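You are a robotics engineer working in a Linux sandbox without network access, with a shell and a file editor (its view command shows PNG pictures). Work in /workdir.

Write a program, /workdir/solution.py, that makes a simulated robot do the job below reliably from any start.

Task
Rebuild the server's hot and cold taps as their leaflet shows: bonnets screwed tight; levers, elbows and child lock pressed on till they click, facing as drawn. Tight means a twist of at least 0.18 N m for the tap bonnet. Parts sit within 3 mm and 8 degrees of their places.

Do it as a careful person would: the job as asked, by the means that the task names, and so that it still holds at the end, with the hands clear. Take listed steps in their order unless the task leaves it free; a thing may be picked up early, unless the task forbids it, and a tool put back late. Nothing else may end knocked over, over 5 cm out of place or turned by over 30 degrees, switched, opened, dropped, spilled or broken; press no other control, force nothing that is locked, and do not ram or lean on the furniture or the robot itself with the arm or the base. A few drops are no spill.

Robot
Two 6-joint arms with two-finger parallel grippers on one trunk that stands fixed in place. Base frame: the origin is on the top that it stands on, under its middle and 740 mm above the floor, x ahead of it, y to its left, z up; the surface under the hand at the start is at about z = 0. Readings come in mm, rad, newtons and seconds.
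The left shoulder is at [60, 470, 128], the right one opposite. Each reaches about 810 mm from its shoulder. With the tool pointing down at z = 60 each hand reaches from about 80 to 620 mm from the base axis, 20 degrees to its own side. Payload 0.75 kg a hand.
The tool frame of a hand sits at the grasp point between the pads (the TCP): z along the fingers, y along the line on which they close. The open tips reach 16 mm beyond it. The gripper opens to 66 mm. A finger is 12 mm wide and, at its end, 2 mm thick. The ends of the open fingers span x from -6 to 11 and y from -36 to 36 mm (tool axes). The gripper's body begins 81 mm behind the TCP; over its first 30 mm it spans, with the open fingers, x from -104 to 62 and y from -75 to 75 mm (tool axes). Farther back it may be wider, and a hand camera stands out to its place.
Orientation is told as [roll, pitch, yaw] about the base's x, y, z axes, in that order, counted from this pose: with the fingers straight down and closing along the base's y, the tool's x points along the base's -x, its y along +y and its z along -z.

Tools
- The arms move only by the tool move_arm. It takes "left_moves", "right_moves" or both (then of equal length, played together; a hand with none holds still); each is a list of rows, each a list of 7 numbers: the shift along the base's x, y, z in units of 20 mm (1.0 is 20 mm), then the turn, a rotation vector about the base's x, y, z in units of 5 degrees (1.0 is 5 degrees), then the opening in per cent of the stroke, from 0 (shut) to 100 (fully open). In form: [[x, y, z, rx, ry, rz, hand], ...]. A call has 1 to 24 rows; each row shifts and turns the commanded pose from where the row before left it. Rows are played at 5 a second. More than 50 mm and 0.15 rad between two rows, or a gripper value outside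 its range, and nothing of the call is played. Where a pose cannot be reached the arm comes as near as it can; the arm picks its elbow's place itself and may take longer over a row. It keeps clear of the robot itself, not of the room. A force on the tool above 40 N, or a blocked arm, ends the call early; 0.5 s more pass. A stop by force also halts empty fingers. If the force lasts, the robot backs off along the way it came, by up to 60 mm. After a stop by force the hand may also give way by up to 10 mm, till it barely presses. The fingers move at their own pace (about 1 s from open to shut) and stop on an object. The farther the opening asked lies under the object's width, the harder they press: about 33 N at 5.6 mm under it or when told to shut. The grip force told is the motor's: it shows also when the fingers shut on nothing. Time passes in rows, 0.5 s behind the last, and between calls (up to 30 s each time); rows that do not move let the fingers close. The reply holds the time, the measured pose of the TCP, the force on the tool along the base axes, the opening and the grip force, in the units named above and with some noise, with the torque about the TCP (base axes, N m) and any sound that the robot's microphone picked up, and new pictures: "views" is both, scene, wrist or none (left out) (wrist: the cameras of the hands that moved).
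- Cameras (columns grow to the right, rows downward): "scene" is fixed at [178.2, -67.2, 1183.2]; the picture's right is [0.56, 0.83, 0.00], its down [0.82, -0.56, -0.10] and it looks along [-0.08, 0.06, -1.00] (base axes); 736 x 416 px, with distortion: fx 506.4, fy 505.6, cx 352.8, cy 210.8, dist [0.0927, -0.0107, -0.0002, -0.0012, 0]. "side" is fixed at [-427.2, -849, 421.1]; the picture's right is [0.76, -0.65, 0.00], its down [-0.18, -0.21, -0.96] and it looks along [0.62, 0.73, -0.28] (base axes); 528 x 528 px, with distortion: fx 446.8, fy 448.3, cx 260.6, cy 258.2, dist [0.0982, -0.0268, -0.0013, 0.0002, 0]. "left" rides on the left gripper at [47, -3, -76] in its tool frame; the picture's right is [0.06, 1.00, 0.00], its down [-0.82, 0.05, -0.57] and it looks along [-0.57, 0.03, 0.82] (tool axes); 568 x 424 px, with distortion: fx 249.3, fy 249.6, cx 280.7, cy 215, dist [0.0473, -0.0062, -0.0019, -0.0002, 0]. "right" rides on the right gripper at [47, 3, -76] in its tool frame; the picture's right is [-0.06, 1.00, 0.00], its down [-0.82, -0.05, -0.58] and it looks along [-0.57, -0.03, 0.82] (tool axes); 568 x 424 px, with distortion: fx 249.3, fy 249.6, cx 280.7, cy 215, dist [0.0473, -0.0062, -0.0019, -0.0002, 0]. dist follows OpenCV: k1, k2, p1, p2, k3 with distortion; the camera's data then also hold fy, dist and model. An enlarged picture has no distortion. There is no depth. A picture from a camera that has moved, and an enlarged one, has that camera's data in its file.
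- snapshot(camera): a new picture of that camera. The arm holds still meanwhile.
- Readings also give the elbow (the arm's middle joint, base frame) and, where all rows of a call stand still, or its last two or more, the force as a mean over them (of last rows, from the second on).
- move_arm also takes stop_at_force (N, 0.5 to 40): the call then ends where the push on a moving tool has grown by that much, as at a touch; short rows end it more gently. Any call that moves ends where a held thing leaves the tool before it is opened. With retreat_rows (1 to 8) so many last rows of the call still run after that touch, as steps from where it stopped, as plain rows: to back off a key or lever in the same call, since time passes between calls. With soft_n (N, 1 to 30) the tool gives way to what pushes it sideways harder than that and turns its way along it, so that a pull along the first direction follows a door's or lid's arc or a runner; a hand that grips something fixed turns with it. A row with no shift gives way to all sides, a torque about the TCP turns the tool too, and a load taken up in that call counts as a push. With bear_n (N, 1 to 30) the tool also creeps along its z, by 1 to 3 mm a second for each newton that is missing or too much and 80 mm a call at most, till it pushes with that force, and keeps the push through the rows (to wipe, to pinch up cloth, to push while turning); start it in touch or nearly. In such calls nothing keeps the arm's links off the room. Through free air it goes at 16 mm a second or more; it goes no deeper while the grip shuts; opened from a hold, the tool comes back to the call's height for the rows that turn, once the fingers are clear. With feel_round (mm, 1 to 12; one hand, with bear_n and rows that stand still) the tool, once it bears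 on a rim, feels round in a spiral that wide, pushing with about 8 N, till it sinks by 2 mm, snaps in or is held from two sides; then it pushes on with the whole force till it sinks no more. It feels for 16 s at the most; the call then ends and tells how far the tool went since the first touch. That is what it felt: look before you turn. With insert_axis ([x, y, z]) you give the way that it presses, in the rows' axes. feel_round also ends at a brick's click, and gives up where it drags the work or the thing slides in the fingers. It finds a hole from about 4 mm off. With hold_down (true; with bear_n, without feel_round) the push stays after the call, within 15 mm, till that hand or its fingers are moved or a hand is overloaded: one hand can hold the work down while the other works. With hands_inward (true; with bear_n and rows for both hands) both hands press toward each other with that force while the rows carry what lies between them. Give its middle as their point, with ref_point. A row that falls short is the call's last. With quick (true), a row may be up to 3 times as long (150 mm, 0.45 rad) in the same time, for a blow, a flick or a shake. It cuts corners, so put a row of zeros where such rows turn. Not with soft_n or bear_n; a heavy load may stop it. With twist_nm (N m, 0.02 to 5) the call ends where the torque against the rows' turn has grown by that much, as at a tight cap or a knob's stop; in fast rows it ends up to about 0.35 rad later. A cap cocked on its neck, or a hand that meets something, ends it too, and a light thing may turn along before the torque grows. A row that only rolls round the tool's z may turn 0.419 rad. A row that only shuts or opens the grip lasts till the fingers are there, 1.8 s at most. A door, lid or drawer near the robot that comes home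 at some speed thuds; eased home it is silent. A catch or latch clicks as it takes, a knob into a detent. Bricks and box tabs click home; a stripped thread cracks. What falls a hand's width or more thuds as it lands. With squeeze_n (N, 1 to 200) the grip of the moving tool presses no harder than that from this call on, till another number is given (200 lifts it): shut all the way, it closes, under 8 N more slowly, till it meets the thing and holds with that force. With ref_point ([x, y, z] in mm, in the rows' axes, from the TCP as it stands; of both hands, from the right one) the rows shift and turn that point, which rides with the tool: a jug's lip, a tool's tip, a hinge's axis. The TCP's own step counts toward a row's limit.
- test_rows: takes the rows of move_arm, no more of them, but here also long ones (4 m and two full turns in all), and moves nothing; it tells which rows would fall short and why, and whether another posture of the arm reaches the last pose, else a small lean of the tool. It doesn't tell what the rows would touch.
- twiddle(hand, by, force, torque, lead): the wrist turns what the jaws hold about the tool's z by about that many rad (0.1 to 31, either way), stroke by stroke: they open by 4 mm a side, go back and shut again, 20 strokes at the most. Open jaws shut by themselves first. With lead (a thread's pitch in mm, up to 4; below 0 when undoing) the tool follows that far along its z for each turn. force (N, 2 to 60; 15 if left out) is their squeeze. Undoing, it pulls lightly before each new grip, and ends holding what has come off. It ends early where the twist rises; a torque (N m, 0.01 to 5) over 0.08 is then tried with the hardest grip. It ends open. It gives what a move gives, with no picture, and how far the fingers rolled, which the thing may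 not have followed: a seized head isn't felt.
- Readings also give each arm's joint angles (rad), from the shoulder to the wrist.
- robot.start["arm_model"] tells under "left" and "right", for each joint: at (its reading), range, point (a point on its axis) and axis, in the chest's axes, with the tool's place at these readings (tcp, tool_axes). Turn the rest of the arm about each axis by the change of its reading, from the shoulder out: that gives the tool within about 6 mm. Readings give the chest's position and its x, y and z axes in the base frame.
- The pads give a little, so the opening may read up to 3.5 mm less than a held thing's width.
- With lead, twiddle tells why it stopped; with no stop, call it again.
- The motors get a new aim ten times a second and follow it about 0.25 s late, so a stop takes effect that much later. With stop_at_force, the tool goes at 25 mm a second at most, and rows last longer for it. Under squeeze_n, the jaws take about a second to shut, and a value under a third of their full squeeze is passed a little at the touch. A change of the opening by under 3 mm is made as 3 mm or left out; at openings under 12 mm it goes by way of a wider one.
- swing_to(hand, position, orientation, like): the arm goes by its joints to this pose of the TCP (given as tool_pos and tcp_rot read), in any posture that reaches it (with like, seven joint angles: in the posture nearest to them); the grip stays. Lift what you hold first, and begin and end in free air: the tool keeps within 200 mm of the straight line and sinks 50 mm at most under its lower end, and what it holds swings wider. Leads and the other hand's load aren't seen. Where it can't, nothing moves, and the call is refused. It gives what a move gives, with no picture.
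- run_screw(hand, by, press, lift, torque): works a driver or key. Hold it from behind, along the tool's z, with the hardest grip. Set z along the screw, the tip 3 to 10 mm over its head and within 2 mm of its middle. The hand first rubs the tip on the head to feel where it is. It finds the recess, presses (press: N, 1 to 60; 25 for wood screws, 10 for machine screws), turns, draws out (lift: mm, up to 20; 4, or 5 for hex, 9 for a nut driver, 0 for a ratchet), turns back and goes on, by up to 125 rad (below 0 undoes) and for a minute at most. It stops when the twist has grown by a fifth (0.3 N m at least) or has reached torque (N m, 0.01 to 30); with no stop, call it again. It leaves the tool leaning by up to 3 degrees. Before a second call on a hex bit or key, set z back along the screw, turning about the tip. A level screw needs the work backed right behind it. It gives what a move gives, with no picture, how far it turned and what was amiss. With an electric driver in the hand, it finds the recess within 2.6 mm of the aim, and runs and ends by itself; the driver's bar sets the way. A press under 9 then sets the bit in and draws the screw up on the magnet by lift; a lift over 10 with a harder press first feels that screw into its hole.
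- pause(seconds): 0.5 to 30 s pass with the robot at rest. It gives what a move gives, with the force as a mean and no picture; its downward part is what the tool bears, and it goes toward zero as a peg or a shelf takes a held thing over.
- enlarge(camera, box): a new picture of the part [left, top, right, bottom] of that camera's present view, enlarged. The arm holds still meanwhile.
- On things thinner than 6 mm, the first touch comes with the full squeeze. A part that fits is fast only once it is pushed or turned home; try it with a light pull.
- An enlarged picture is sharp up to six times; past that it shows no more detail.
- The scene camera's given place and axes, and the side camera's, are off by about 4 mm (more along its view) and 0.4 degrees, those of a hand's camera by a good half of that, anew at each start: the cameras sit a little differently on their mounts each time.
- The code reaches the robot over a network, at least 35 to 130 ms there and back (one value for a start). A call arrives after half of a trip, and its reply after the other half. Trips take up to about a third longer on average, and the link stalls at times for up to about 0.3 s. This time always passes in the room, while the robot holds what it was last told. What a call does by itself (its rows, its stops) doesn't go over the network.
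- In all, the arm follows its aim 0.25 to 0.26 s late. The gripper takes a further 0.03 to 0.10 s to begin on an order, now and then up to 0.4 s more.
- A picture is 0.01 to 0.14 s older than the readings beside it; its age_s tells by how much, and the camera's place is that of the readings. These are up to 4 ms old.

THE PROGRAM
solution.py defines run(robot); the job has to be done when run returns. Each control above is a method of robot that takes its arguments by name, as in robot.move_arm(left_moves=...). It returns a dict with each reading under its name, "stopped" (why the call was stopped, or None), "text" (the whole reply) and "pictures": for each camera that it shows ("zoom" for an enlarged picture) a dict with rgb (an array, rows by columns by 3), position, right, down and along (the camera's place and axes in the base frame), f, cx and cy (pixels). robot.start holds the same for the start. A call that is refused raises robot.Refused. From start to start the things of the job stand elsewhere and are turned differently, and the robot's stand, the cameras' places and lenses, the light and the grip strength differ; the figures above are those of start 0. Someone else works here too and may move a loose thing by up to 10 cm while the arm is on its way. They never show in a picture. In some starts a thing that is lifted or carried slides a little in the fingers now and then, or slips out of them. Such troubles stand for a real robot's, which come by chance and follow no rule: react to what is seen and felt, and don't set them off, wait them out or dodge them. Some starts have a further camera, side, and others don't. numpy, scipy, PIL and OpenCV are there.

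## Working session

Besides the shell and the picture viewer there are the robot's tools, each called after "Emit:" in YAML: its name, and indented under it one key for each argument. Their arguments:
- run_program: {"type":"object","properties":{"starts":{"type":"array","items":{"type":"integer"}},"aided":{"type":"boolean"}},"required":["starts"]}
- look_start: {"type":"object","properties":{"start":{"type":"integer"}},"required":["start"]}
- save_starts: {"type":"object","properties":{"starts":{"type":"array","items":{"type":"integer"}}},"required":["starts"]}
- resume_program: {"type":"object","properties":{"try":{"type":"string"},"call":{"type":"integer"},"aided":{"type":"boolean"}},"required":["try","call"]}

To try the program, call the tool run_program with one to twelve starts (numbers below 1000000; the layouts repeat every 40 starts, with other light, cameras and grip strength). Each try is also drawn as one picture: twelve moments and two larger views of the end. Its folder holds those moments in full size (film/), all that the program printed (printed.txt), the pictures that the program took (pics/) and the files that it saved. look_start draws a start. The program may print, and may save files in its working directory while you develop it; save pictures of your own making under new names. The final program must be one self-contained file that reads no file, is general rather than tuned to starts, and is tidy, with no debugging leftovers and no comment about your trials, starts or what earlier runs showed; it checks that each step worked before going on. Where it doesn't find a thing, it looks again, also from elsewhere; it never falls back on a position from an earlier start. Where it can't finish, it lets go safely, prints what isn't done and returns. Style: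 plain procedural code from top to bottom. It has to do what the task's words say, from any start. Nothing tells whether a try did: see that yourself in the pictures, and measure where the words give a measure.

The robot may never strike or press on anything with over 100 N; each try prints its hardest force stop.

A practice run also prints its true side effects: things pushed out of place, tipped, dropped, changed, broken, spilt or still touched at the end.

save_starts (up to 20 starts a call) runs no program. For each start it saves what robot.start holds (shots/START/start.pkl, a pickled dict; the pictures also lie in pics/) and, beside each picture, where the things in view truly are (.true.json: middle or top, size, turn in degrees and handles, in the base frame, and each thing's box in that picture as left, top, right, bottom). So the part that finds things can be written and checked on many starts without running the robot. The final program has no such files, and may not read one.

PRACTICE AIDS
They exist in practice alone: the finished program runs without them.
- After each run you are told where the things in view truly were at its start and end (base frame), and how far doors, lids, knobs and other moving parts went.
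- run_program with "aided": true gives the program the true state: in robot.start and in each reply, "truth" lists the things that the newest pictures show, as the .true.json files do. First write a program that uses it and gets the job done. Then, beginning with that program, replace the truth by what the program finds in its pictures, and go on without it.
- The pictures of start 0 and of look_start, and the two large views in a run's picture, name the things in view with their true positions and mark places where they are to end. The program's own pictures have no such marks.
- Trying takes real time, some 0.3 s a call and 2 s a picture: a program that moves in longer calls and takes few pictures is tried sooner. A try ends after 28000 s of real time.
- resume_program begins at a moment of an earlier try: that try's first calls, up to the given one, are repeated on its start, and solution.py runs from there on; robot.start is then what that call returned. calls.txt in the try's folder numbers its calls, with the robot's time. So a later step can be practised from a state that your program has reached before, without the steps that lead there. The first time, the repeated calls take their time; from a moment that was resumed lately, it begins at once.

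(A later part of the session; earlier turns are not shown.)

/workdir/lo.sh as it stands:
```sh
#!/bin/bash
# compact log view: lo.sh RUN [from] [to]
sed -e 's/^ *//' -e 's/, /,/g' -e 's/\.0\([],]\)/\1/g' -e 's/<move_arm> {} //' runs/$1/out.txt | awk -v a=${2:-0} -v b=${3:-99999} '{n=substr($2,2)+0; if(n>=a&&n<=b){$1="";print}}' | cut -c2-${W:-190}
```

Emit:
run_program:
  starts: [1097,1098,1099,1100,1101,1102,1103,1104,1105,1106,1107,1108]
  aided: true

```text
start 1097: the program ran to its end; ended at 1815 s after 1031 calls; force stops 1, the hardest at 40 N; side effects: none; picture: runs/073_start1097/film.png
truly, at the start (base frame, mm): valve cup middle [352.0, 271.0, 10.0], turned 168.0 degrees; valve stem middle [479.0, 26.0, 26.0], turned 152.0 degrees; valve spring middle [326.0, 192.0, 8.0], turned 28.0 degrees; sealing ring middle [427.0, 303.0, 21.0], turned -91.0 degrees; valve cup middle [507.0, -221.0, 10.0], turned -134.0 degrees; valve stem middle [319.0, -183.0, 26.0], turned -111.0 degrees; valve spring middle [411.0, -306.0, 8.0], turned 102.0 degrees; sealing ring middle [379.0, -234.0, 21.0], turned -104.0 degrees; tap bonnet middle [552.0, 349.0, 12.0], turned -83.0 degrees; red tap lever middle [289.0, -248.0, 13.0], turned -116.0 degrees; inlet elbow middle [252.0, 194.0, 8.0], turned -129.0 degrees; tap bonnet middle [78.0, -133.0, 12.0], turned 58.0 degrees; blue tap lever middle [443.0, 388.0, 10.0], turned 158.0 degrees; inlet elbow middle [122.0, -25.0, 8.0], turned 35.0 degrees; child lock button middle [467.0, -237.0, 7.0], turned -93.0 degrees; tap parts block middle [427.0, 255.0, 10.0], turned -91.0 degrees
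truly, at the end (base frame, mm): valve cup middle [342.0, 88.0, 60.0], turned 146.0 degrees; valve stem middle [342.0, 88.0, 82.0], turned 137.0 degrees; valve spring middle [342.0, 87.0, 81.0], turned 25.0 degrees; sealing ring middle [342.0, 88.0, 69.0], turned -108.0 degrees; valve cup middle [342.0, -8.0, 60.0], turned -105.0 degrees; valve stem middle [341.0, -8.0, 82.0], turned -97.0 degrees; valve spring middle [343.0, -8.0, 81.0], turned 118.0 degrees; sealing ring middle [341.0, -8.0, 69.0], turned -59.0 degrees; tap bonnet middle [342.0, -8.0, 83.0], turned -130.0 degrees; red tap lever middle [321.0, 88.0, 108.0], turned -91.0 degrees; inlet elbow middle [414.0, -8.0, 78.0], turned -91.0 degrees; tap bonnet middle [342.0, 88.0, 83.0], turned 91.0 degrees; blue tap lever middle [321.0, -8.0, 104.0], turned -89.0 degrees; inlet elbow middle [414.0, 88.0, 78.0], turned -89.0 degrees; child lock button middle [342.0, 88.0, 121.0], turned -63.0 degrees; tap parts block middle [427.0, 255.0, 10.0], turned -91.0 degrees
Both taps are rebuilt.

start 1098: the program ran to its end; ended at 1694 s after 1119 calls; force stops 1, the hardest at 40 N; side effects: none; picture: runs/073_start1098/film.png
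truly, at the start (base frame, mm): valve cup middle [277.0, -58.0, 10.0], turned 155.0 degrees; valve stem middle [469.0, 483.0, 26.0], turned -145.0 degrees; valve spring middle [241.0, 324.0, 8.0], turned -47.0 degrees; sealing ring middle [372.0, 408.0, 21.0], turned -100.0 degrees; valve cup middle [518.0, -166.0, 10.0], turned 148.0 degrees; valve stem middle [281.0, -5.0, 26.0], turned -123.0 degrees; valve spring middle [214.0, -164.0, 8.0], turned 145.0 degrees; sealing ring middle [433.0, -175.0, 21.0], turned -99.0 degrees; tap bonnet middle [444.0, 383.0, 12.0], turned 25.0 degrees; red tap lever middle [347.0, -146.0, 13.0], turned 108.0 degrees; inlet elbow middle [479.0, 185.0, 8.0], turned -70.0 degrees; tap bonnet middle [328.0, -209.0, 12.0], turned 74.0 degrees; blue tap lever middle [214.0, 114.0, 10.0], turned -122.0 degrees; inlet elbow middle [336.0, -69.0, 8.0], turned 110.0 degrees; child lock button middle [138.0, 11.0, 7.0], turned 111.0 degrees; tap parts block middle [364.0, 360.0, 10.0], turned -100.0 degrees
truly, at the end (base frame, mm): valve cup middle [342.0, 138.0, 60.0], turned -162.0 degrees; valve stem middle [342.0, 42.0, 82.0], turned 163.0 degrees; valve spring middle [341.0, 138.0, 81.0], turned -68.0 degrees; sealing ring middle [342.0, 138.0, 69.0], turned -128.0 degrees; valve cup middle [342.0, 42.0, 60.0], turned 171.0 degrees; valve stem middle [342.0, 139.0, 82.0], turned -84.0 degrees; valve spring middle [341.0, 43.0, 81.0], turned 143.0 degrees; sealing ring middle [342.0, 42.0, 69.0], turned 0.0 degrees; tap bonnet middle [342.0, 138.0, 83.0], turned -3.0 degrees; red tap lever middle [321.0, 138.0, 108.0], turned -90.0 degrees; inlet elbow middle [414.0, 42.0, 78.0], turned -89.0 degrees; tap bonnet middle [342.0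, 42.0, 83.0], turned 66.0 degrees; blue tap lever middle [321.0, 42.0, 104.0], turned -90.0 degrees; inlet elbow middle [414.0, 138.0, 78.0], turned -89.0 degrees; child lock button middle [342.0, 138.0, 121.0], turned 147.0 degrees; tap parts block middle [364.0, 360.0, 10.0], turned -100.0 degrees
Both taps are rebuilt.

start 1099: the program ran to its end; ended at 1417 s after 912 calls; force stops 1, the hardest at 40 N; side effects: none; picture: runs/073_start1099/film.png
truly, at the start (base frame, mm): valve cup middle [161.0, 174.0, 10.0], turned 112.0 degrees; valve stem middle [271.0, -91.0, 26.0], turned -98.0 degrees; valve spring middle [468.0, 134.0, 8.0], turned 1.0 degrees; sealing ring middle [436.0, 295.0, 21.0], turned -70.0 degrees; valve cup middle [237.0, -55.0, 10.0], turned -88.0 degrees; valve stem middle [439.0, -150.0, 26.0], turned -156.0 degrees; valve spring middle [478.0, -40.0, 8.0], turned -19.0 degrees; sealing ring middle [377.0, -336.0, 21.0], turned -83.0 degrees; tap bonnet middle [342.0, 176.0, 12.0], turned -95.0 degrees; red tap lever middle [253.0, 38.0, 13.0], turned -64.0 degrees; inlet elbow middle [189.0, -34.0, 8.0], turned -10.0 degrees; tap bonnet middle [566.0, -248.0, 12.0], turned 3.0 degrees; blue tap lever middle [327.0, 254.0, 10.0], turned 81.0 degrees; inlet elbow middle [281.0, -178.0, 8.0], turned 43.0 degrees; child lock button middle [147.0, -250.0, 7.0], turned -80.0 degrees; tap parts block middle [452.0, 250.0, 10.0], turned -70.0 degrees
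truly, at the end (base frame, mm): valve cup middle [341.0, 38.0, 60.0], turned 135.0 degrees; valve stem middle [341.0, 38.0, 82.0], turned -101.0 degrees; valve spring middle [341.0, 38.0, 81.0], turned 3.0 degrees; sealing ring middle [342.0, 38.0, 69.0], turned -103.0 degrees; valve cup middle [342.0, -58.0, 60.0], turned -118.0 degrees; valve stem middle [342.0, -58.0, 82.0], turned -145.0 degrees; valve spring middle [341.0, -58.0, 81.0], turned 29.0 degrees; sealing ring middle [342.0, -58.0, 69.0], turned -37.0 degrees; tap bonnet middle [342.0, 38.0, 83.0], turned -107.0 degrees; red tap lever middle [322.0, 38.0, 108.0], turned -90.0 degrees; inlet elbow middle [414.0, 38.0, 78.0], turned -92.0 degrees; tap bonnet middle [342.0, -58.0, 83.0], turned 79.0 degrees; blue tap lever middle [321.0, -58.0, 104.0], turned -91.0 degrees; inlet elbow middle [414.0, -58.0, 78.0], turned -88.0 degrees; child lock button middle [342.0, 38.0, 121.0], turned -87.0 degrees; tap parts block middle [372.0, -287.0, 10.0], turned -83.0 degrees
Both taps are rebuilt.

start 1100: the program ran to its end; ended at 1432 s after 910 calls; force stops 0; side effects: none; picture: runs/073_start1100/film.png
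truly, at the start (base frame, mm): valve cup middle [426.0, 117.0, 10.0], turned 79.0 degrees; valve stem middle [428.0, -77.0, 26.0], turned -177.0 degrees; valve spring middle [326.0, 371.0, 8.0], turned -18.0 degrees; sealing ring middle [357.0, 308.0, 21.0], turned -83.0 degrees; valve cup middle [160.0, 81.0, 10.0], turned -80.0 degrees; valve stem middle [155.0, 6.0, 26.0], turned -41.0 degrees; valve spring middle [253.0, -240.0, 8.0], turned -151.0 degrees; sealing ring middle [422.0, -245.0, 21.0], turned -86.0 degrees; tap bonnet middle [260.0, 279.0, 12.0], turned -154.0 degrees; red tap lever middle [335.0, -205.0, 13.0], turned 49.0 degrees; inlet elbow middle [437.0, 266.0, 8.0], turned -72.0 degrees; tap bonnet middle [284.0, -132.0, 12.0], turned 122.0 degrees; blue tap lever middle [188.0, 185.0, 10.0], turned 149.0 degrees; inlet elbow middle [92.0, -304.0, 8.0], turned -98.0 degrees; child lock button middle [163.0, -325.0, 7.0], turned -87.0 degrees; tap parts block middle [363.0, 260.0, 10.0], turned -83.0 degrees
truly, at the end (base frame, mm): valve cup middle [291.0, -8.0, 60.0], turned 64.0 degrees; valve stem middle [291.0, -8.0, 82.0], turned -162.0 degrees; valve spring middle [291.0, 88.0, 81.0], turned -65.0 degrees; sealing ring middle [292.0, 88.0, 69.0], turned -97.0 degrees; valve cup middle [292.0, 88.0, 60.0], turned -78.0 degrees; valve stem middle [291.0, 88.0, 82.0], turned -26.0 degrees; valve spring middle [292.0, -8.0, 81.0], turned -139.0 degrees; sealing ring middle [291.0, -8.0, 69.0], turned -41.0 degrees; tap bonnet middle [292.0, 88.0, 83.0], turned 133.0 degrees; red tap lever middle [272.0, 88.0, 108.0], turned -90.0 degrees; inlet elbow middle [364.0, 88.0, 78.0], turned -89.0 degrees; tap bonnet middle [292.0, -8.0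, 83.0], turned 64.0 degrees; blue tap lever middle [271.0, -8.0, 104.0], turned -90.0 degrees; inlet elbow middle [364.0, -8.0, 78.0], turned -91.0 degrees; child lock button middle [292.0, 88.0, 121.0], turned 136.0 degrees; tap parts block middle [363.0, 260.0, 10.0], turned -83.0 degrees
Both taps are rebuilt.

start 1101: the program ran to its end; ended at 1361 s after 889 calls; force stops 0; side effects: none; picture: runs/073_start1101/film.png
truly, at the start (base frame, mm): valve cup middle [389.0, 228.0, 10.0], turned 2.0 degrees; valve stem middle [101.0, 41.0, 26.0], turned 169.0 degrees; valve spring middle [77.0, 263.0, 8.0], turned -114.0 degrees; sealing ring middle [279.0, 311.0, 21.0], turned -90.0 degrees; valve cup middle [257.0, -374.0, 10.0], turned -143.0 degrees; valve stem middle [296.0, -256.0, 34.0], turned -143.0 degrees; valve spring middle [198.0, -320.0, 8.0], turned -13.0 degrees; sealing ring middle [326.0, -309.0, 21.0], turned -80.0 degrees; tap bonnet middle [232.0, 142.0, 12.0], turned 95.0 degrees; red tap lever middle [134.0, -91.0, 13.0], turned 128.0 degrees; inlet elbow middle [147.0, 104.0, 8.0], turned -63.0 degrees; tap bonnet middle [191.0, -188.0, 12.0], turned 69.0 degrees; blue tap lever middle [174.0, 260.0, 10.0], turned 65.0 degrees; inlet elbow middle [-14.0, -141.0, 8.0], turned -144.0 degrees; child lock button middle [58.0, -238.0, 7.0], turned 175.0 degrees; tap leaflet middle [529.0, -61.0, 133.0], turned -84.0 degrees
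truly, at the end (base frame, mm): valve cup middle [242.0, 38.0, 60.0], turned -35.0 degrees; valve stem middle [242.0, 38.0, 82.0], turned -132.0 degrees; valve spring middle [241.0, 39.0, 81.0], turned -97.0 degrees; sealing ring middle [242.0, 38.0, 69.0], turned -103.0 degrees; valve cup middle [242.0, -59.0, 60.0], turned -110.0 degrees; valve stem middle [242.0, -58.0, 82.0], turned -132.0 degrees; valve spring middle [243.0, -59.0, 81.0], turned 13.0 degrees; sealing ring middle [241.0, -58.0, 69.0], turned -34.0 degrees; tap bonnet middle [242.0, 38.0, 83.0], turned 96.0 degrees; red tap lever middle [222.0, 39.0, 108.0], turned -93.0 degrees; inlet elbow middle [314.0, 38.0, 78.0], turned -89.0 degrees; tap bonnet middle [242.0, -58.0, 83.0], turned 69.0 degrees; blue tap lever middle [221.0, -58.0, 104.0], turned -90.0 degrees; inlet elbow middle [314.0, -58.0, 78.0], turned -91.0 degrees; child lock button middle [242.0, 38.0, 121.0], turned 148.0 degrees; tap parts block middle [279.0, 263.0, 10.0], turned -90.0 degrees
Both taps are rebuilt.

start 1102: the program ran to its end; ended at 1404 s after 923 calls; force stops 0; side effects: none; picture: runs/073_start1102/film.png
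truly, at the start (base frame, mm): valve cup middle [258.0, -81.0, 10.0], turned -3.0 degrees; valve stem middle [193.0, 243.0, 26.0], turned -176.0 degrees; valve spring middle [405.0, 96.0, 6.0], turned 85.0 degrees; sealing ring middle [320.0, 422.0, 21.0], turned -108.0 degrees; valve cup middle [217.0, -256.0, 10.0], turned -31.0 degrees; valve stem middle [56.0, -201.0, 26.0], turned -148.0 degrees; valve spring middle [232.0, -167.0, 8.0], turned 68.0 degrees; sealing ring middle [329.0, -174.0, 21.0], turned -97.0 degrees; tap bonnet middle [410.0, 366.0, 12.0], turned 177.0 degrees; red tap lever middle [237.0, -313.0, 13.0], turned -63.0 degrees; inlet elbow middle [456.0, 425.0, 8.0], turned 21.0 degrees; tap bonnet middle [477.0, -113.0, 12.0], turned -147.0 degrees; blue tap lever middle [180.0, 300.0, 10.0], turned 98.0 degrees; inlet elbow middle [162.0, -119.0, 8.0], turned -94.0 degrees; child lock button middle [144.0, 25.0, 7.0], turned -17.0 degrees; tap parts block middle [335.0, -126.0, 10.0], turned -97.0 degrees
truly, at the end (base frame, mm): valve cup middle [292.0, 138.0, 60.0], turned 4.0 degrees; valve stem middle [292.0, 139.0, 82.0], turned -176.0 degrees; valve spring middle [291.0, 139.0, 81.0], turned 114.0 degrees; sealing ring middle [292.0, 138.0, 69.0], turned -135.0 degrees; valve cup middle [292.0, 42.0, 60.0], turned -31.0 degrees; valve stem middle [292.0, 42.0, 82.0], turned -173.0 degrees; valve spring middle [292.0, 42.0, 81.0], turned 73.0 degrees; sealing ring middle [292.0, 43.0, 69.0], turned -35.0 degrees; tap bonnet middle [292.0, 138.0, 83.0], turned 128.0 degrees; red tap lever middle [271.0, 138.0, 108.0], turned -90.0 degrees; inlet elbow middle [364.0, 138.0, 78.0], turned -90.0 degrees; tap bonnet middle [292.0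, 42.0, 83.0], turned -152.0 degrees; blue tap lever middle [272.0, 43.0, 104.0], turned -92.0 degrees; inlet elbow middle [364.0, 42.0, 78.0], turned -90.0 degrees; child lock button middle [292.0, 138.0, 121.0], turned -1.0 degrees; tap parts block middle [305.0, 375.0, 10.0], turned -108.0 degrees
Both taps are rebuilt.

start 1103: the program ran to its end; ended at 1616 s after 1013 calls; force stops 3, the hardest at 47 N; side effects: none; picture: runs/073_start1103/film.png
truly, at the start (base frame, mm): valve cup middle [384.0, 266.0, 10.0], turned -131.0 degrees; valve stem middle [275.0, -39.0, 30.0], turned 97.0 degrees; valve spring middle [143.0, 157.0, 8.0], turned -159.0 degrees; sealing ring middle [303.0, 339.0, 21.0], turned -85.0 degrees; valve cup middle [144.0, -344.0, 10.0], turned 57.0 degrees; valve stem middle [157.0, 119.0, 26.0], turned -68.0 degrees; valve spring middle [142.0, -247.0, 8.0], turned 130.0 degrees; sealing ring middle [245.0, -263.0, 21.0], turned -74.0 degrees; tap bonnet middle [362.0, 432.0, 12.0], turned 143.0 degrees; red tap lever middle [90.0, 144.0, 13.0], turned -160.0 degrees; inlet elbow middle [278.0, 472.0, 8.0], turned -164.0 degrees; tap bonnet middle [87.0, 8.0, 12.0], turned 102.0 degrees; blue tap lever middle [223.0, 236.0, 10.0], turned -146.0 degrees; inlet elbow middle [369.0, -329.0, 8.0], turned -11.0 degrees; child lock button middle [171.0, -27.0, 7.0], turned 31.0 degrees; tap parts block middle [232.0, -217.0, 10.0], turned -74.0 degrees
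truly, at the end (base frame, mm): valve cup middle [242.0, 88.0, 60.0], turned -165.0 degrees; valve stem middle [242.0, -7.0, 82.0], turned -162.0 degrees; valve spring middle [241.0, 89.0, 81.0], turned -158.0 degrees; sealing ring middle [243.0, 87.0, 69.0], turned -124.0 degrees; valve cup middle [242.0, -8.0, 60.0], turned 71.0 degrees; valve stem middle [242.0, 89.0, 82.0], turned -48.0 degrees; valve spring middle [241.0, -7.0, 81.0], turned 110.0 degrees; sealing ring middle [242.0, -8.0, 69.0], turned -42.0 degrees; tap bonnet middle [242.0, -8.0, 83.0], turned 9.0 degrees; red tap lever middle [221.0, 88.0, 108.0], turned -90.0 degrees; inlet elbow middle [314.0, 88.0, 78.0], turned -91.0 degrees; tap bonnet middle [242.0, 88.0, 83.0], turned 71.0 degrees; blue tap lever middle [222.0, -8.0, 104.0], turned -91.0 degrees; inlet elbow middle [314.0, -8.0, 78.0], turned -89.0 degrees; child lock button middle [242.0, 88.0, 121.0], turned 67.0 degrees; tap parts block middle [308.0, 292.0, 10.0], turned -85.0 degrees
Both taps are rebuilt.

start 1104: the program ran to its end; ended at 1554 s after 976 calls; force stops 3, the hardest at 40 N; side effects: none; picture: runs/073_start1104/film.png
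truly, at the start (base frame, mm): valve cup middle [471.0, 220.0, 10.0], turned 2.0 degrees; valve stem middle [482.0, -2.0, 26.0], turned -110.0 degrees; valve spring middle [483.0, 66.0, 8.0], turned -105.0 degrees; sealing ring middle [327.0, 294.0, 21.0], turned -60.0 degrees; valve cup middle [241.0, -168.0, 10.0], turned -123.0 degrees; valve stem middle [356.0, -339.0, 26.0], turned -160.0 degrees; valve spring middle [346.0, -228.0, 8.0], turned 31.0 degrees; sealing ring middle [495.0, -187.0, 21.0], turned -99.0 degrees; tap bonnet middle [185.0, 5.0, 12.0], turned 57.0 degrees; red tap lever middle [505.0, -312.0, 13.0], turned 35.0 degrees; inlet elbow middle [369.0, 119.0, 10.0], turned 34.0 degrees; tap bonnet middle [338.0, -277.0, 12.0], turned -25.0 degrees; blue tap lever middle [208.0, 190.0, 10.0], turned 146.0 degrees; inlet elbow middle [154.0, -118.0, 8.0], turned 154.0 degrees; child lock button middle [446.0, -250.0, 7.0], turned -152.0 degrees; tap parts block middle [351.0, 252.0, 10.0], turned -60.0 degrees
truly, at the end (base frame, mm): valve cup middle [342.0, 38.0, 60.0], turned -38.0 degrees; valve stem middle [342.0, 38.0, 82.0], turned -119.0 degrees; valve spring middle [343.0, 38.0, 81.0], turned -123.0 degrees; sealing ring middle [342.0, 38.0, 69.0], turned -75.0 degrees; valve cup middle [341.0, -58.0, 60.0], turned -112.0 degrees; valve stem middle [341.0, -58.0, 82.0], turned -133.0 degrees; valve spring middle [341.0, -59.0, 81.0], turned 24.0 degrees; sealing ring middle [343.0, -59.0, 69.0], turned -60.0 degrees; tap bonnet middle [342.0, 38.0, 83.0], turned 60.0 degrees; red tap lever middle [322.0, 38.0, 108.0], turned -91.0 degrees; inlet elbow middle [414.0, -58.0, 78.0], turned -90.0 degrees; tap bonnet middle [342.0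, -58.0, 83.0], turned -28.0 degrees; blue tap lever middle [321.0, -58.0, 104.0], turned -91.0 degrees; inlet elbow middle [414.0, 38.0, 78.0], turned -91.0 degrees; child lock button middle [342.0, 38.0, 121.0], turned -119.0 degrees; tap parts block middle [351.0, 252.0, 10.0], turned -60.0 degrees
Both taps are rebuilt.

start 1105: the program ran to its end; ended at 1328 s after 859 calls; force stops 0; side effects: none; picture: runs/073_start1105/film.png
truly, at the start (base frame, mm): valve cup middle [74.0, 159.0, 10.0], turned -91.0 degrees; valve stem middle [388.0, 183.0, 26.0], turned -140.0 degrees; valve spring middle [169.0, 234.0, 8.0], turned 22.0 degrees; sealing ring middle [289.0, 359.0, 21.0], turned -96.0 degrees; valve cup middle [385.0, -372.0, 10.0], turned -46.0 degrees; valve stem middle [219.0, -231.0, 26.0], turned -17.0 degrees; valve spring middle [109.0, 103.0, 8.0], turned 138.0 degrees; sealing ring middle [387.0, -267.0, 21.0], turned -117.0 degrees; tap bonnet middle [440.0, 191.0, 12.0], turned -129.0 degrees; red tap lever middle [205.0, -82.0, 13.0], turned -15.0 degrees; inlet elbow middle [144.0, 154.0, 8.0], turned -66.0 degrees; tap bonnet middle [236.0, -279.0, 12.0], turned -98.0 degrees; blue tap lever middle [171.0, 358.0, 10.0], turned -6.0 degrees; inlet elbow middle [208.0, 132.0, 8.0], turned 104.0 degrees; child lock button middle [450.0, -55.0, 7.0], turned -3.0 degrees; tap parts block middle [409.0, -224.0, 10.0], turned -117.0 degrees
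truly, at the end (base frame, mm): valve cup middle [292.0, 88.0, 60.0], turned -54.0 degrees; valve stem middle [292.0, 88.0, 82.0], turned -161.0 degrees; valve spring middle [293.0, 88.0, 81.0], turned 17.0 degrees; sealing ring middle [292.0, 88.0, 69.0], turned -107.0 degrees; valve cup middle [292.0, -8.0, 60.0], turned -12.0 degrees; valve stem middle [291.0, -8.0, 82.0], turned -17.0 degrees; valve spring middle [291.0, -8.0, 81.0], turned 155.0 degrees; sealing ring middle [291.0, -8.0, 69.0], turned -72.0 degrees; tap bonnet middle [292.0, 88.0, 83.0], turned -162.0 degrees; red tap lever middle [271.0, 88.0, 108.0], turned -90.0 degrees; inlet elbow middle [364.0, 88.0, 78.0], turned -91.0 degrees; tap bonnet middle [292.0, -8.0, 83.0], turned -82.0 degrees; blue tap lever middle [271.0, -8.0, 104.0], turned -90.0 degrees; inlet elbow middle [364.0, -8.0, 78.0], turned -89.0 degrees; child lock button middle [292.0, 88.0, 121.0], turned 24.0 degrees; tap parts block middle [284.0, 311.0, 10.0], turned -96.0 degrees
Both taps are rebuilt.

start 1106: the program ran to its end; ended at 1794 s after 1091 calls; force stops 0; side effects: none; picture: runs/073_start1106/film.png
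truly, at the start (base frame, mm): valve cup middle [136.0, 140.0, 10.0], turned -111.0 degrees; valve stem middle [282.0, 366.0, 26.0], turned -32.0 degrees; valve spring middle [290.0, 86.0, 6.0], turned 85.0 degrees; sealing ring middle [473.0, 363.0, 21.0], turned -111.0 degrees; valve cup middle [205.0, 20.0, 10.0], turned 81.0 degrees; valve stem middle [312.0, 224.0, 26.0], turned 15.0 degrees; valve spring middle [300.0, -71.0, 8.0], turned 98.0 degrees; sealing ring middle [402.0, -237.0, 21.0], turned -99.0 degrees; tap bonnet middle [349.0, 281.0, 12.0], turned -38.0 degrees; red tap lever middle [272.0, -165.0, 13.0], turned 10.0 degrees; inlet elbow middle [444.0, 111.0, 10.0], turned -15.0 degrees; tap bonnet middle [76.0, -122.0, 12.0], turned 175.0 degrees; blue tap lever middle [231.0, 172.0, 10.0], turned 176.0 degrees; inlet elbow middle [470.0, -6.0, 8.0], turned 32.0 degrees; child lock button middle [459.0, -75.0, 7.0], turned -32.0 degrees; tap parts block middle [456.0, 318.0, 10.0], turned -111.0 degrees
truly, at the end (base frame, mm): valve cup middle [342.0, 138.0, 60.0], turned -74.0 degrees; valve stem middle [342.0, 43.0, 82.0], turned -58.0 degrees; valve spring middle [342.0, 42.0, 81.0], turned 68.0 degrees; sealing ring middle [342.0, 138.0, 69.0], turned -129.0 degrees; valve cup middle [342.0, 42.0, 60.0], turned 99.0 degrees; valve stem middle [342.0, 138.0, 82.0], turned 17.0 degrees; valve spring middle [342.0, 138.0, 81.0], turned 112.0 degrees; sealing ring middle [341.0, 42.0, 69.0], turned 4.0 degrees; tap bonnet middle [342.0, 42.0, 83.0], turned -68.0 degrees; red tap lever middle [322.0, 137.0, 108.0], turned -88.0 degrees; inlet elbow middle [414.0, 138.0, 78.0], turned -88.0 degrees; tap bonnet middle [342.0, 138.0,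 83.0], turned -159.0 degrees; blue tap lever middle [321.0, 42.0, 104.0], turned -89.0 degrees; inlet elbow middle [414.0, 42.0, 78.0], turned -90.0 degrees; child lock button middle [342.0, 138.0, 121.0], turned 47.0 degrees; tap parts block middle [456.0, 318.0, 10.0], turned -111.0 degrees
Both taps are rebuilt.

start 1107: the program ran to its end; ended at 1407 s after 923 calls; force stops 0; side effects: none; picture: runs/073_start1107/film.png
truly, at the start (base frame, mm): valve cup middle [440.0, 426.0, 10.0], turned 107.0 degrees; valve stem middle [450.0, 276.0, 26.0], turned 151.0 degrees; valve spring middle [429.0, 191.0, 8.0], turned -79.0 degrees; sealing ring middle [365.0, 323.0, 21.0], turned -90.0 degrees; valve cup middle [155.0, -103.0, 10.0], turned 28.0 degrees; valve stem middle [305.0, -50.0, 30.0], turned 90.0 degrees; valve spring middle [236.0, -392.0, 8.0], turned -175.0 degrees; sealing ring middle [317.0, -239.0, 21.0], turned -100.0 degrees; tap bonnet middle [216.0, 66.0, 12.0], turned -97.0 degrees; red tap lever middle [231.0, -44.0, 13.0], turned -168.0 degrees; inlet elbow middle [301.0, 291.0, 8.0], turned 154.0 degrees; tap bonnet middle [411.0, -250.0, 12.0], turned 55.0 degrees; blue tap lever middle [436.0, 82.0, 10.0], turned 77.0 degrees; inlet elbow middle [166.0, -11.0, 8.0], turned -143.0 degrees; child lock button middle [431.0, -153.0, 7.0], turned 147.0 degrees; tap parts block middle [325.0, -192.0, 10.0], turned -100.0 degrees
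truly, at the end (base frame, mm): valve cup middle [292.0, 88.0, 60.0], turned 51.0 degrees; valve stem middle [292.0, -8.0, 82.0], turned 121.0 degrees; valve spring middle [292.0, 88.0, 81.0], turned -110.0 degrees; sealing ring middle [292.0, 88.0, 69.0], turned -73.0 degrees; valve cup middle [292.0, -8.0, 60.0], turned 9.0 degrees; valve stem middle [292.0, 88.0, 82.0], turned 105.0 degrees; valve spring middle [291.0, -7.0, 81.0], turned -139.0 degrees; sealing ring middle [291.0, -8.0, 69.0], turned -69.0 degrees; tap bonnet middle [292.0, 88.0, 83.0], turned -108.0 degrees; red tap lever middle [272.0, 88.0, 108.0], turned -89.0 degrees; inlet elbow middle [364.0, -8.0, 78.0], turned -90.0 degrees; tap bonnet middle [292.0, -8.0, 83.0], turned 85.0 degrees; blue tap lever middle [271.0, -8.0, 104.0], turned -90.0 degrees; inlet elbow middle [364.0, 88.0, 78.0], turned -88.0 degrees; child lock button middle [292.0, 88.0, 121.0], turned 169.0 degrees; tap parts block middle [365.0, 275.0, 10.0], turned -90.0 degrees
Both taps are rebuilt.

start 1108: the program ran to its end; ended at 1558 s after 968 calls; force stops 0; side effects: none; picture: runs/073_start1108/film.png
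truly, at the start (base frame, mm): valve cup middle [317.0, 204.0, 10.0], turned -70.0 degrees; valve stem middle [203.0, 165.0, 26.0], turned -93.0 degrees; valve spring middle [420.0, 321.0, 8.0], turned 113.0 degrees; sealing ring middle [389.0, 238.0, 21.0], turned -60.0 degrees; valve cup middle [195.0, -166.0, 10.0], turned 20.0 degrees; valve stem middle [472.0, -37.0, 26.0], turned 105.0 degrees; valve spring middle [154.0, -86.0, 8.0], turned 129.0 degrees; sealing ring middle [349.0, -344.0, 21.0], turned -109.0 degrees; tap bonnet middle [255.0, 196.0, 12.0], turned 58.0 degrees; red tap lever middle [213.0, -320.0, 13.0], turned 45.0 degrees; inlet elbow middle [171.0, -7.0, 8.0], turned 71.0 degrees; tap bonnet middle [122.0, -258.0, 12.0], turned -170.0 degrees; blue tap lever middle [263.0, -15.0, 10.0], turned -46.0 degrees; inlet elbow middle [498.0, -258.0, 8.0], turned 49.0 degrees; child lock button middle [302.0, -439.0, 7.0], turned 134.0 degrees; tap parts block middle [364.0, -298.0, 10.0], turned -109.0 degrees
truly, at the end (base frame, mm): valve cup middle [342.0, -12.0, 60.0], turned -80.0 degrees; valve stem middle [342.0, -12.0, 82.0], turned -96.0 degrees; valve spring middle [343.0, -13.0, 81.0], turned 65.0 degrees; sealing ring middle [343.0, -12.0, 69.0], turned -30.0 degrees; valve cup middle [342.0, -109.0, 60.0], turned 5.0 degrees; valve stem middle [342.0, -108.0, 82.0], turned 105.0 degrees; valve spring middle [342.0, -109.0, 81.0], turned 102.0 degrees; sealing ring middle [342.0, -107.0, 69.0], turned -54.0 degrees; tap bonnet middle [342.0, -12.0, 83.0], turned -7.0 degrees; red tap lever middle [321.0, -12.0, 108.0], turned -89.0 degrees; inlet elbow middle [414.0, -12.0, 78.0], turned -90.0 degrees; tap bonnet middle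 [342.0, -108.0, 83.0], turned 129.0 degrees; blue tap lever middle [321.0, -108.0, 104.0], turned -91.0 degrees; inlet elbow middle [414.0, -108.0, 78.0], turned -90.0 degrees; child lock button middle [342.0, -12.0, 122.0], turned 177.0 degrees; tap parts block middle [365.0, -298.0, 10.0], turned -109.0 degrees
Both taps are rebuilt.
```

```bash
cd /workdir && python an.py 073 130
```

```text
073_start1097 1814.7 #1031 END cpu 391
  bonnet #317 look False q0.07 col0.00 d [0,0,0] pic63
  bonnet #318 MOVE FAILED
  bonnet #482 INSPECT bonnet 1 False q1.00 col0.13 [0,0,0] tilt0 turn0 pic78 TRUE [342,-8] z[71,94] yaw-130 tilt0
  bonnet #499 SEARCHED ['bonnet'] missing [] ['bonnet[53,-186,11] q0.85']
  red le #906 INSPECT red lever 1 True q0.88 col0.99 [0.3,0.2,1.6] tilt6 turn45 pic137 TRUE [327,73] z[92,124] yaw-45 tilt6
073_start1098 1694.4 #1119 END cpu 309
  bonnet #542 INSPECT bonnet -1 False q1.05 col0.12 [-0.1,-0.2,6.3] tilt0 turn14 pic84 TRUE [342,42] z[77,100] yaw89 tilt0
  bonnet #548 INSPECT spring -1 False q0.81 col0.12 [-1.1,-0.1,1.7] tilt0 turn0 pic85 TRUE [342,43] z[73,89] yaw143 tilt1
  bonnet #554 INSPECT stem -1 False q0.84 col0.16 [-0.1,0.5,0.4] tilt0 turn0 pic86 TRUE [342,42] z[56,108] yaw159 tilt1
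  bonnet #560 INSPECT cup -1 False q0.75 col0.00 [-0.6,-0.2,1.2] tilt0 turn0 pic87 TRUE [342,42] z[50,70] yaw171 tilt0
  elbow #747 <move_arm> {'bear_n': 6,'feel_round': 4,'insert_axis': [0,0,-1]} the left tool went since the first touch: [0.2,0.7,-10] | st
  elbow #754 INSPECT elbow 1 True q0.88 col0.96 [-0.4,0.2,1.4] tilt0 turn-5 pic106 TRUE [414,137] z[65,93] yaw-96 tilt0
  blue l #1006 stopped in row 6 (left hand): the held thing left the tool [cmd=meas]
  blue l #1007 NOT HELD q0.29 w0.0 d [0,0,0] [0,0,0] pic144 TRUE [230,108] z[0,19] yaw-144 tilt0
  blue l #1007 PUT BACK blue lever
  blue l #1012 MOVE FAILED
  blue l #1018 INSPECT blue lever -1 False q1.00 col0.00 [0,0,0] tilt0 turn0 pic145 TRUE [230,108] z[0,19] yaw-144 tilt0
  blue l #1047 INSPECT blue lever -1 True q0.94 col0.87 [0.4,0.1,0.9] tilt5 turn17 pic152 TRUE [322,36] z[92,117] yaw-73 tilt6
073_start1099 1416.6 #912 END cpu 174
  ring #298 settle failed [2.4,5.9] [-0.9,0.6,1.1,-0.1,1.5,0.1] [-6.9,10.2,-4.3]
  elbow #667 <move_arm> {'bear_n': 6,'feel_round': 4,'insert_axis': [0,0,-1]} the left tool went since the first touch: [0.4,-0.3,-6.5] | 
073_start1100 1432.1 #910 END cpu 267

073_start1101 1360.5 #889 END cpu 207
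  elbow #592 settle failed [1.8,4.7] [-1.3,0.3,1.9,-0,1,-0.2] [-1.9,8.4,24.9]
  elbow #593 MOVE FAILED
  red le #764 INSPECT red lever 1 True q0.85 col1.00 [0.2,-0.1,-0.5] tilt5 turn-16 pic119 TRUE [222,44] z[92,124] yaw-106 tilt6
073_start1102 1404.2 #923 END cpu 195
  spring #196 held q0.69 w13.0 d [-0.2,0.1,-0.2] [0,-5,0] pic34
073_start1103 1616.3 #1013 END cpu 282
  stem #161 stopped in row 3 (right hand): the force on the tool passed its limit at 47 N [cmd=meas]
  stem #161 settle failed [1.2,15.5] [1.1,0.5,1.4,-0,1.3,0.8] [-0.8,-1.9,3.3]
  stem #163 MOVE FAILED
  stem #181 settle failed [1.1,14.1] [-1.2,0.8,0.9,0,1.4,1.7] [-12.1,28.2,22.3]
  stem #182 MOVE FAILED
  stem #197 stopped in row 3 (right hand): the force on the tool passed its limit at 42 N [cmd=meas]
  stem #217 stopped in row 3 (left hand): the force on the tool passed its limit at 41 N [cmd=meas]
  spring #288 look False q0.07 col0.00 d [0,0,0] pic50
  spring #289 MOVE FAILED
  spring #329 INSPECT spring -1 False q1.00 col0.85 [0,0,0] tilt0 turn0 pic58 TRUE [241,89] z[73,89] yaw-157 tilt0
  spring #346 SEARCHED ['spring'] missing [] ['spring[121,-152,7] q0.81']
073_start1104 1554.0 #976 END cpu 290
  spring #225 look False q0.12 col0.00 d [0,0,0] pic39
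  spring #226 MOVE FAILED
  elbow #711 held q0.88 w23.5 d [-0.9,0.2,2.3] [0,-7,0] pic106
  elbow #783 <move_arm> {'bear_n': 6,'feel_round': 4,'insert_axis': [0,0,-1]} the right tool went since the first touch: [2.1,-0.9,-5.7] |
  elbow #790 INSPECT elbow -1 True q0.85 col0.98 [-0.6,-0.1,1.4] tilt0 turn4 pic121 TRUE [414,-57] z[65,93] yaw-85 tilt0
073_start1105 1327.9 #859 END cpu 158
  blue l #779 INSPECT blue lever -1 True q0.93 col1.00 [0.2,-0,0.7] tilt5 turn6 pic126 TRUE [271,-10] z[92,117] yaw-84 tilt6
073_start1106 1794.2 #1091 END cpu 353
  cup #85 held q0.57 w16.0 d [-0.3,0.1,0.5] [0,-5,0] pic8
  spring #272 held q0.71 w12.2 d [-1.5,-0.1,-4.8] [0,-6,0] pic52
  spring #287 INSPECT spring -1 False q0.84 col0.52 [1.3,1.2,17.1] tilt0 turn-149 pic54 TRUE [343,138] z[73,89] yaw113 tilt0
  spring #299 INSPECT spring -1 False q1.00 col1.00 [0,0,0] tilt0 turn0 pic56 TRUE [343,138] z[73,89] yaw113 tilt0
  spring #318 SEARCHED ['spring'] missing [] ['spring[273,68,6] q0.83 up0.0']
  spring #341 held q0.78 w12.2 d [0.2,-0,1] [0,9,0] pic61
073_start1107 1406.8 #923 END cpu 215
  ring #264 settle failed [2.4,3.6] [1.2,0.6,1,-0.1,1.5,0.1] [-4.5,-8.7,-4.8]
  elbow #672 held q0.67 w14.5 d [-0.1,-0,0.3] [1,1,6] pic101
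073_start1108 1558.2 #968 END cpu 246
```

```bash
cd /workdir && W=200 ./lo.sh 073_start1103 135 240
```

```text
#136 held q0.85 w5.1 d [0,0,-0.1] [0,0,0] pic20
#138 held q0.85 w5.1 d [0.2,-0,-0.4] [0,0,0] pic21
#141 lowered True us q0.78 [-0.5,-0.4,0] from [-0.1,-0.2,-0.2] to [0.1,0.5,-0.1] dF [-4,3,3] w5.1 lean 0
#147 INSPECT stem 1 True q0.81 col1.00 [-0,0.8,0.2] tilt0 turn0 us q0.78 [-0.2,-0.1,0.1] pic22 TRUE [242,89] z[56,108] yaw-48 tilt0
#152 closer stem[278,-37,30] q0.83 -> ['stem[278,-37,30] q0.94n'] pic23
#152 == stem[278,-37,30] q0.94n side -1 right cost 1.7 1.7 sort [1,0,0] q [1.1,0.5,1.4,-0,1.2,0.8]
#155 look True q0.84 col1.00 d [-0.2,0,0.4] pic24
#157 look True q0.85 col1.00 d [-0.5,0.1,0.4] pic25
#161 stopped in row 3 (right hand): the force on the tool passed its limit at 47 N [cmd=meas]
#161 settle failed [1.2,15.5] [1.1,0.5,1.4,-0,1.3,0.8] [-0.8,-1.9,3.3]
#163 MOVE FAILED
#170 CONFIRM stem[278,-36,31] q0.94 q0.89 211 pic26
#170 closer stem[278,-36,31] q0.94 -> ['stem[280,-37,30] q0.89n'] pic27
#170 == stem[280,-37,30] q0.89n side -1 left cost 2.0 2.0 sort [1,0,0] q [-1.2,0.8,0.9,0,1.4,1.7]
#173 look True q0.87 col1.00 d [0.8,-0.4,-0.2] pic28
#175 look True q0.84 col1.00 d [0.1,-0.1,-0.2] pic29
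#181 settle failed [1.1,14.1] [-1.2,0.8,0.9,0,1.4,1.7] [-12.1,28.2,22.3]
#182 MOVE FAILED
#188 closer stem[281,-37,30] q0.89 -> ['stem[278,-37,30] q0.96n'] pic30
#188 == stem[278,-37,30] q0.96n side -1 right cost 2.9 2.4 sort [1,-22,0] q [1.2,0.3,1.7,-0.3,0.8,0.9]
#191 look True q0.82 col1.00 d [-0.5,0.2,0.3] pic31
#193 look True q0.83 col0.94 d [-0.3,-0.1,0.3] pic32
#197 stopped in row 3 (right hand): the force on the tool passed its limit at 42 N [cmd=meas]
#197 settle failed [2.1,14] [1.2,0.3,1.7,-0.4,0.8,0.9] [-2,0.2,3.7]
#199 MOVE FAILED
#206 CONFIRM stem[278,-37,31] q0.96 q0.84 192 pic33
#206 closer stem[278,-37,31] q0.96 -> ['stem[280,-36,30] q0.84n'] pic34
#206 == stem[280,-36,30] q0.84n side -1 left cost 4.3 3.4 sort [1,22,0] q [-1.3,0.9,0.8,0.4,1.6,1.3]
#209 look True q0.94 col1.00 d [0.2,-0.7,-0.5] pic35
#211 look True q0.96 col1.00 d [0.1,-0.1,-0.5] pic36
#217 stopped in row 3 (left hand): the force on the tool passed its limit at 41 N [cmd=meas]
#217 settle failed [1.5,13.5] [-1.3,0.9,0.8,0.4,1.6,1.3] [0.1,-7.3,6.1]
#219 MOVE FAILED
#226 closer stem[280,-37,29] q0.84 -> ['stem[278,-37,30] q0.96n'] pic37
#226 == stem[278,-37,30] q0.96n side -1 right cost 5.6 5.6 sort [1,0,0] q [1.1,0.5,1.4,-0,1.2,0.8]
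#229 look True q0.83 col1.00 d [-0.2,0.5,0.5] pic38
#231 look True q0.87 col1.00 d [-0.1,-0.4,0.3] pic39
#237 settle failed [0.8,5.5] [1.1,0.5,1.4,-0,1.3,0.8] [-4.7,-13.6,24.8]
#238 MOVE FAILED
```

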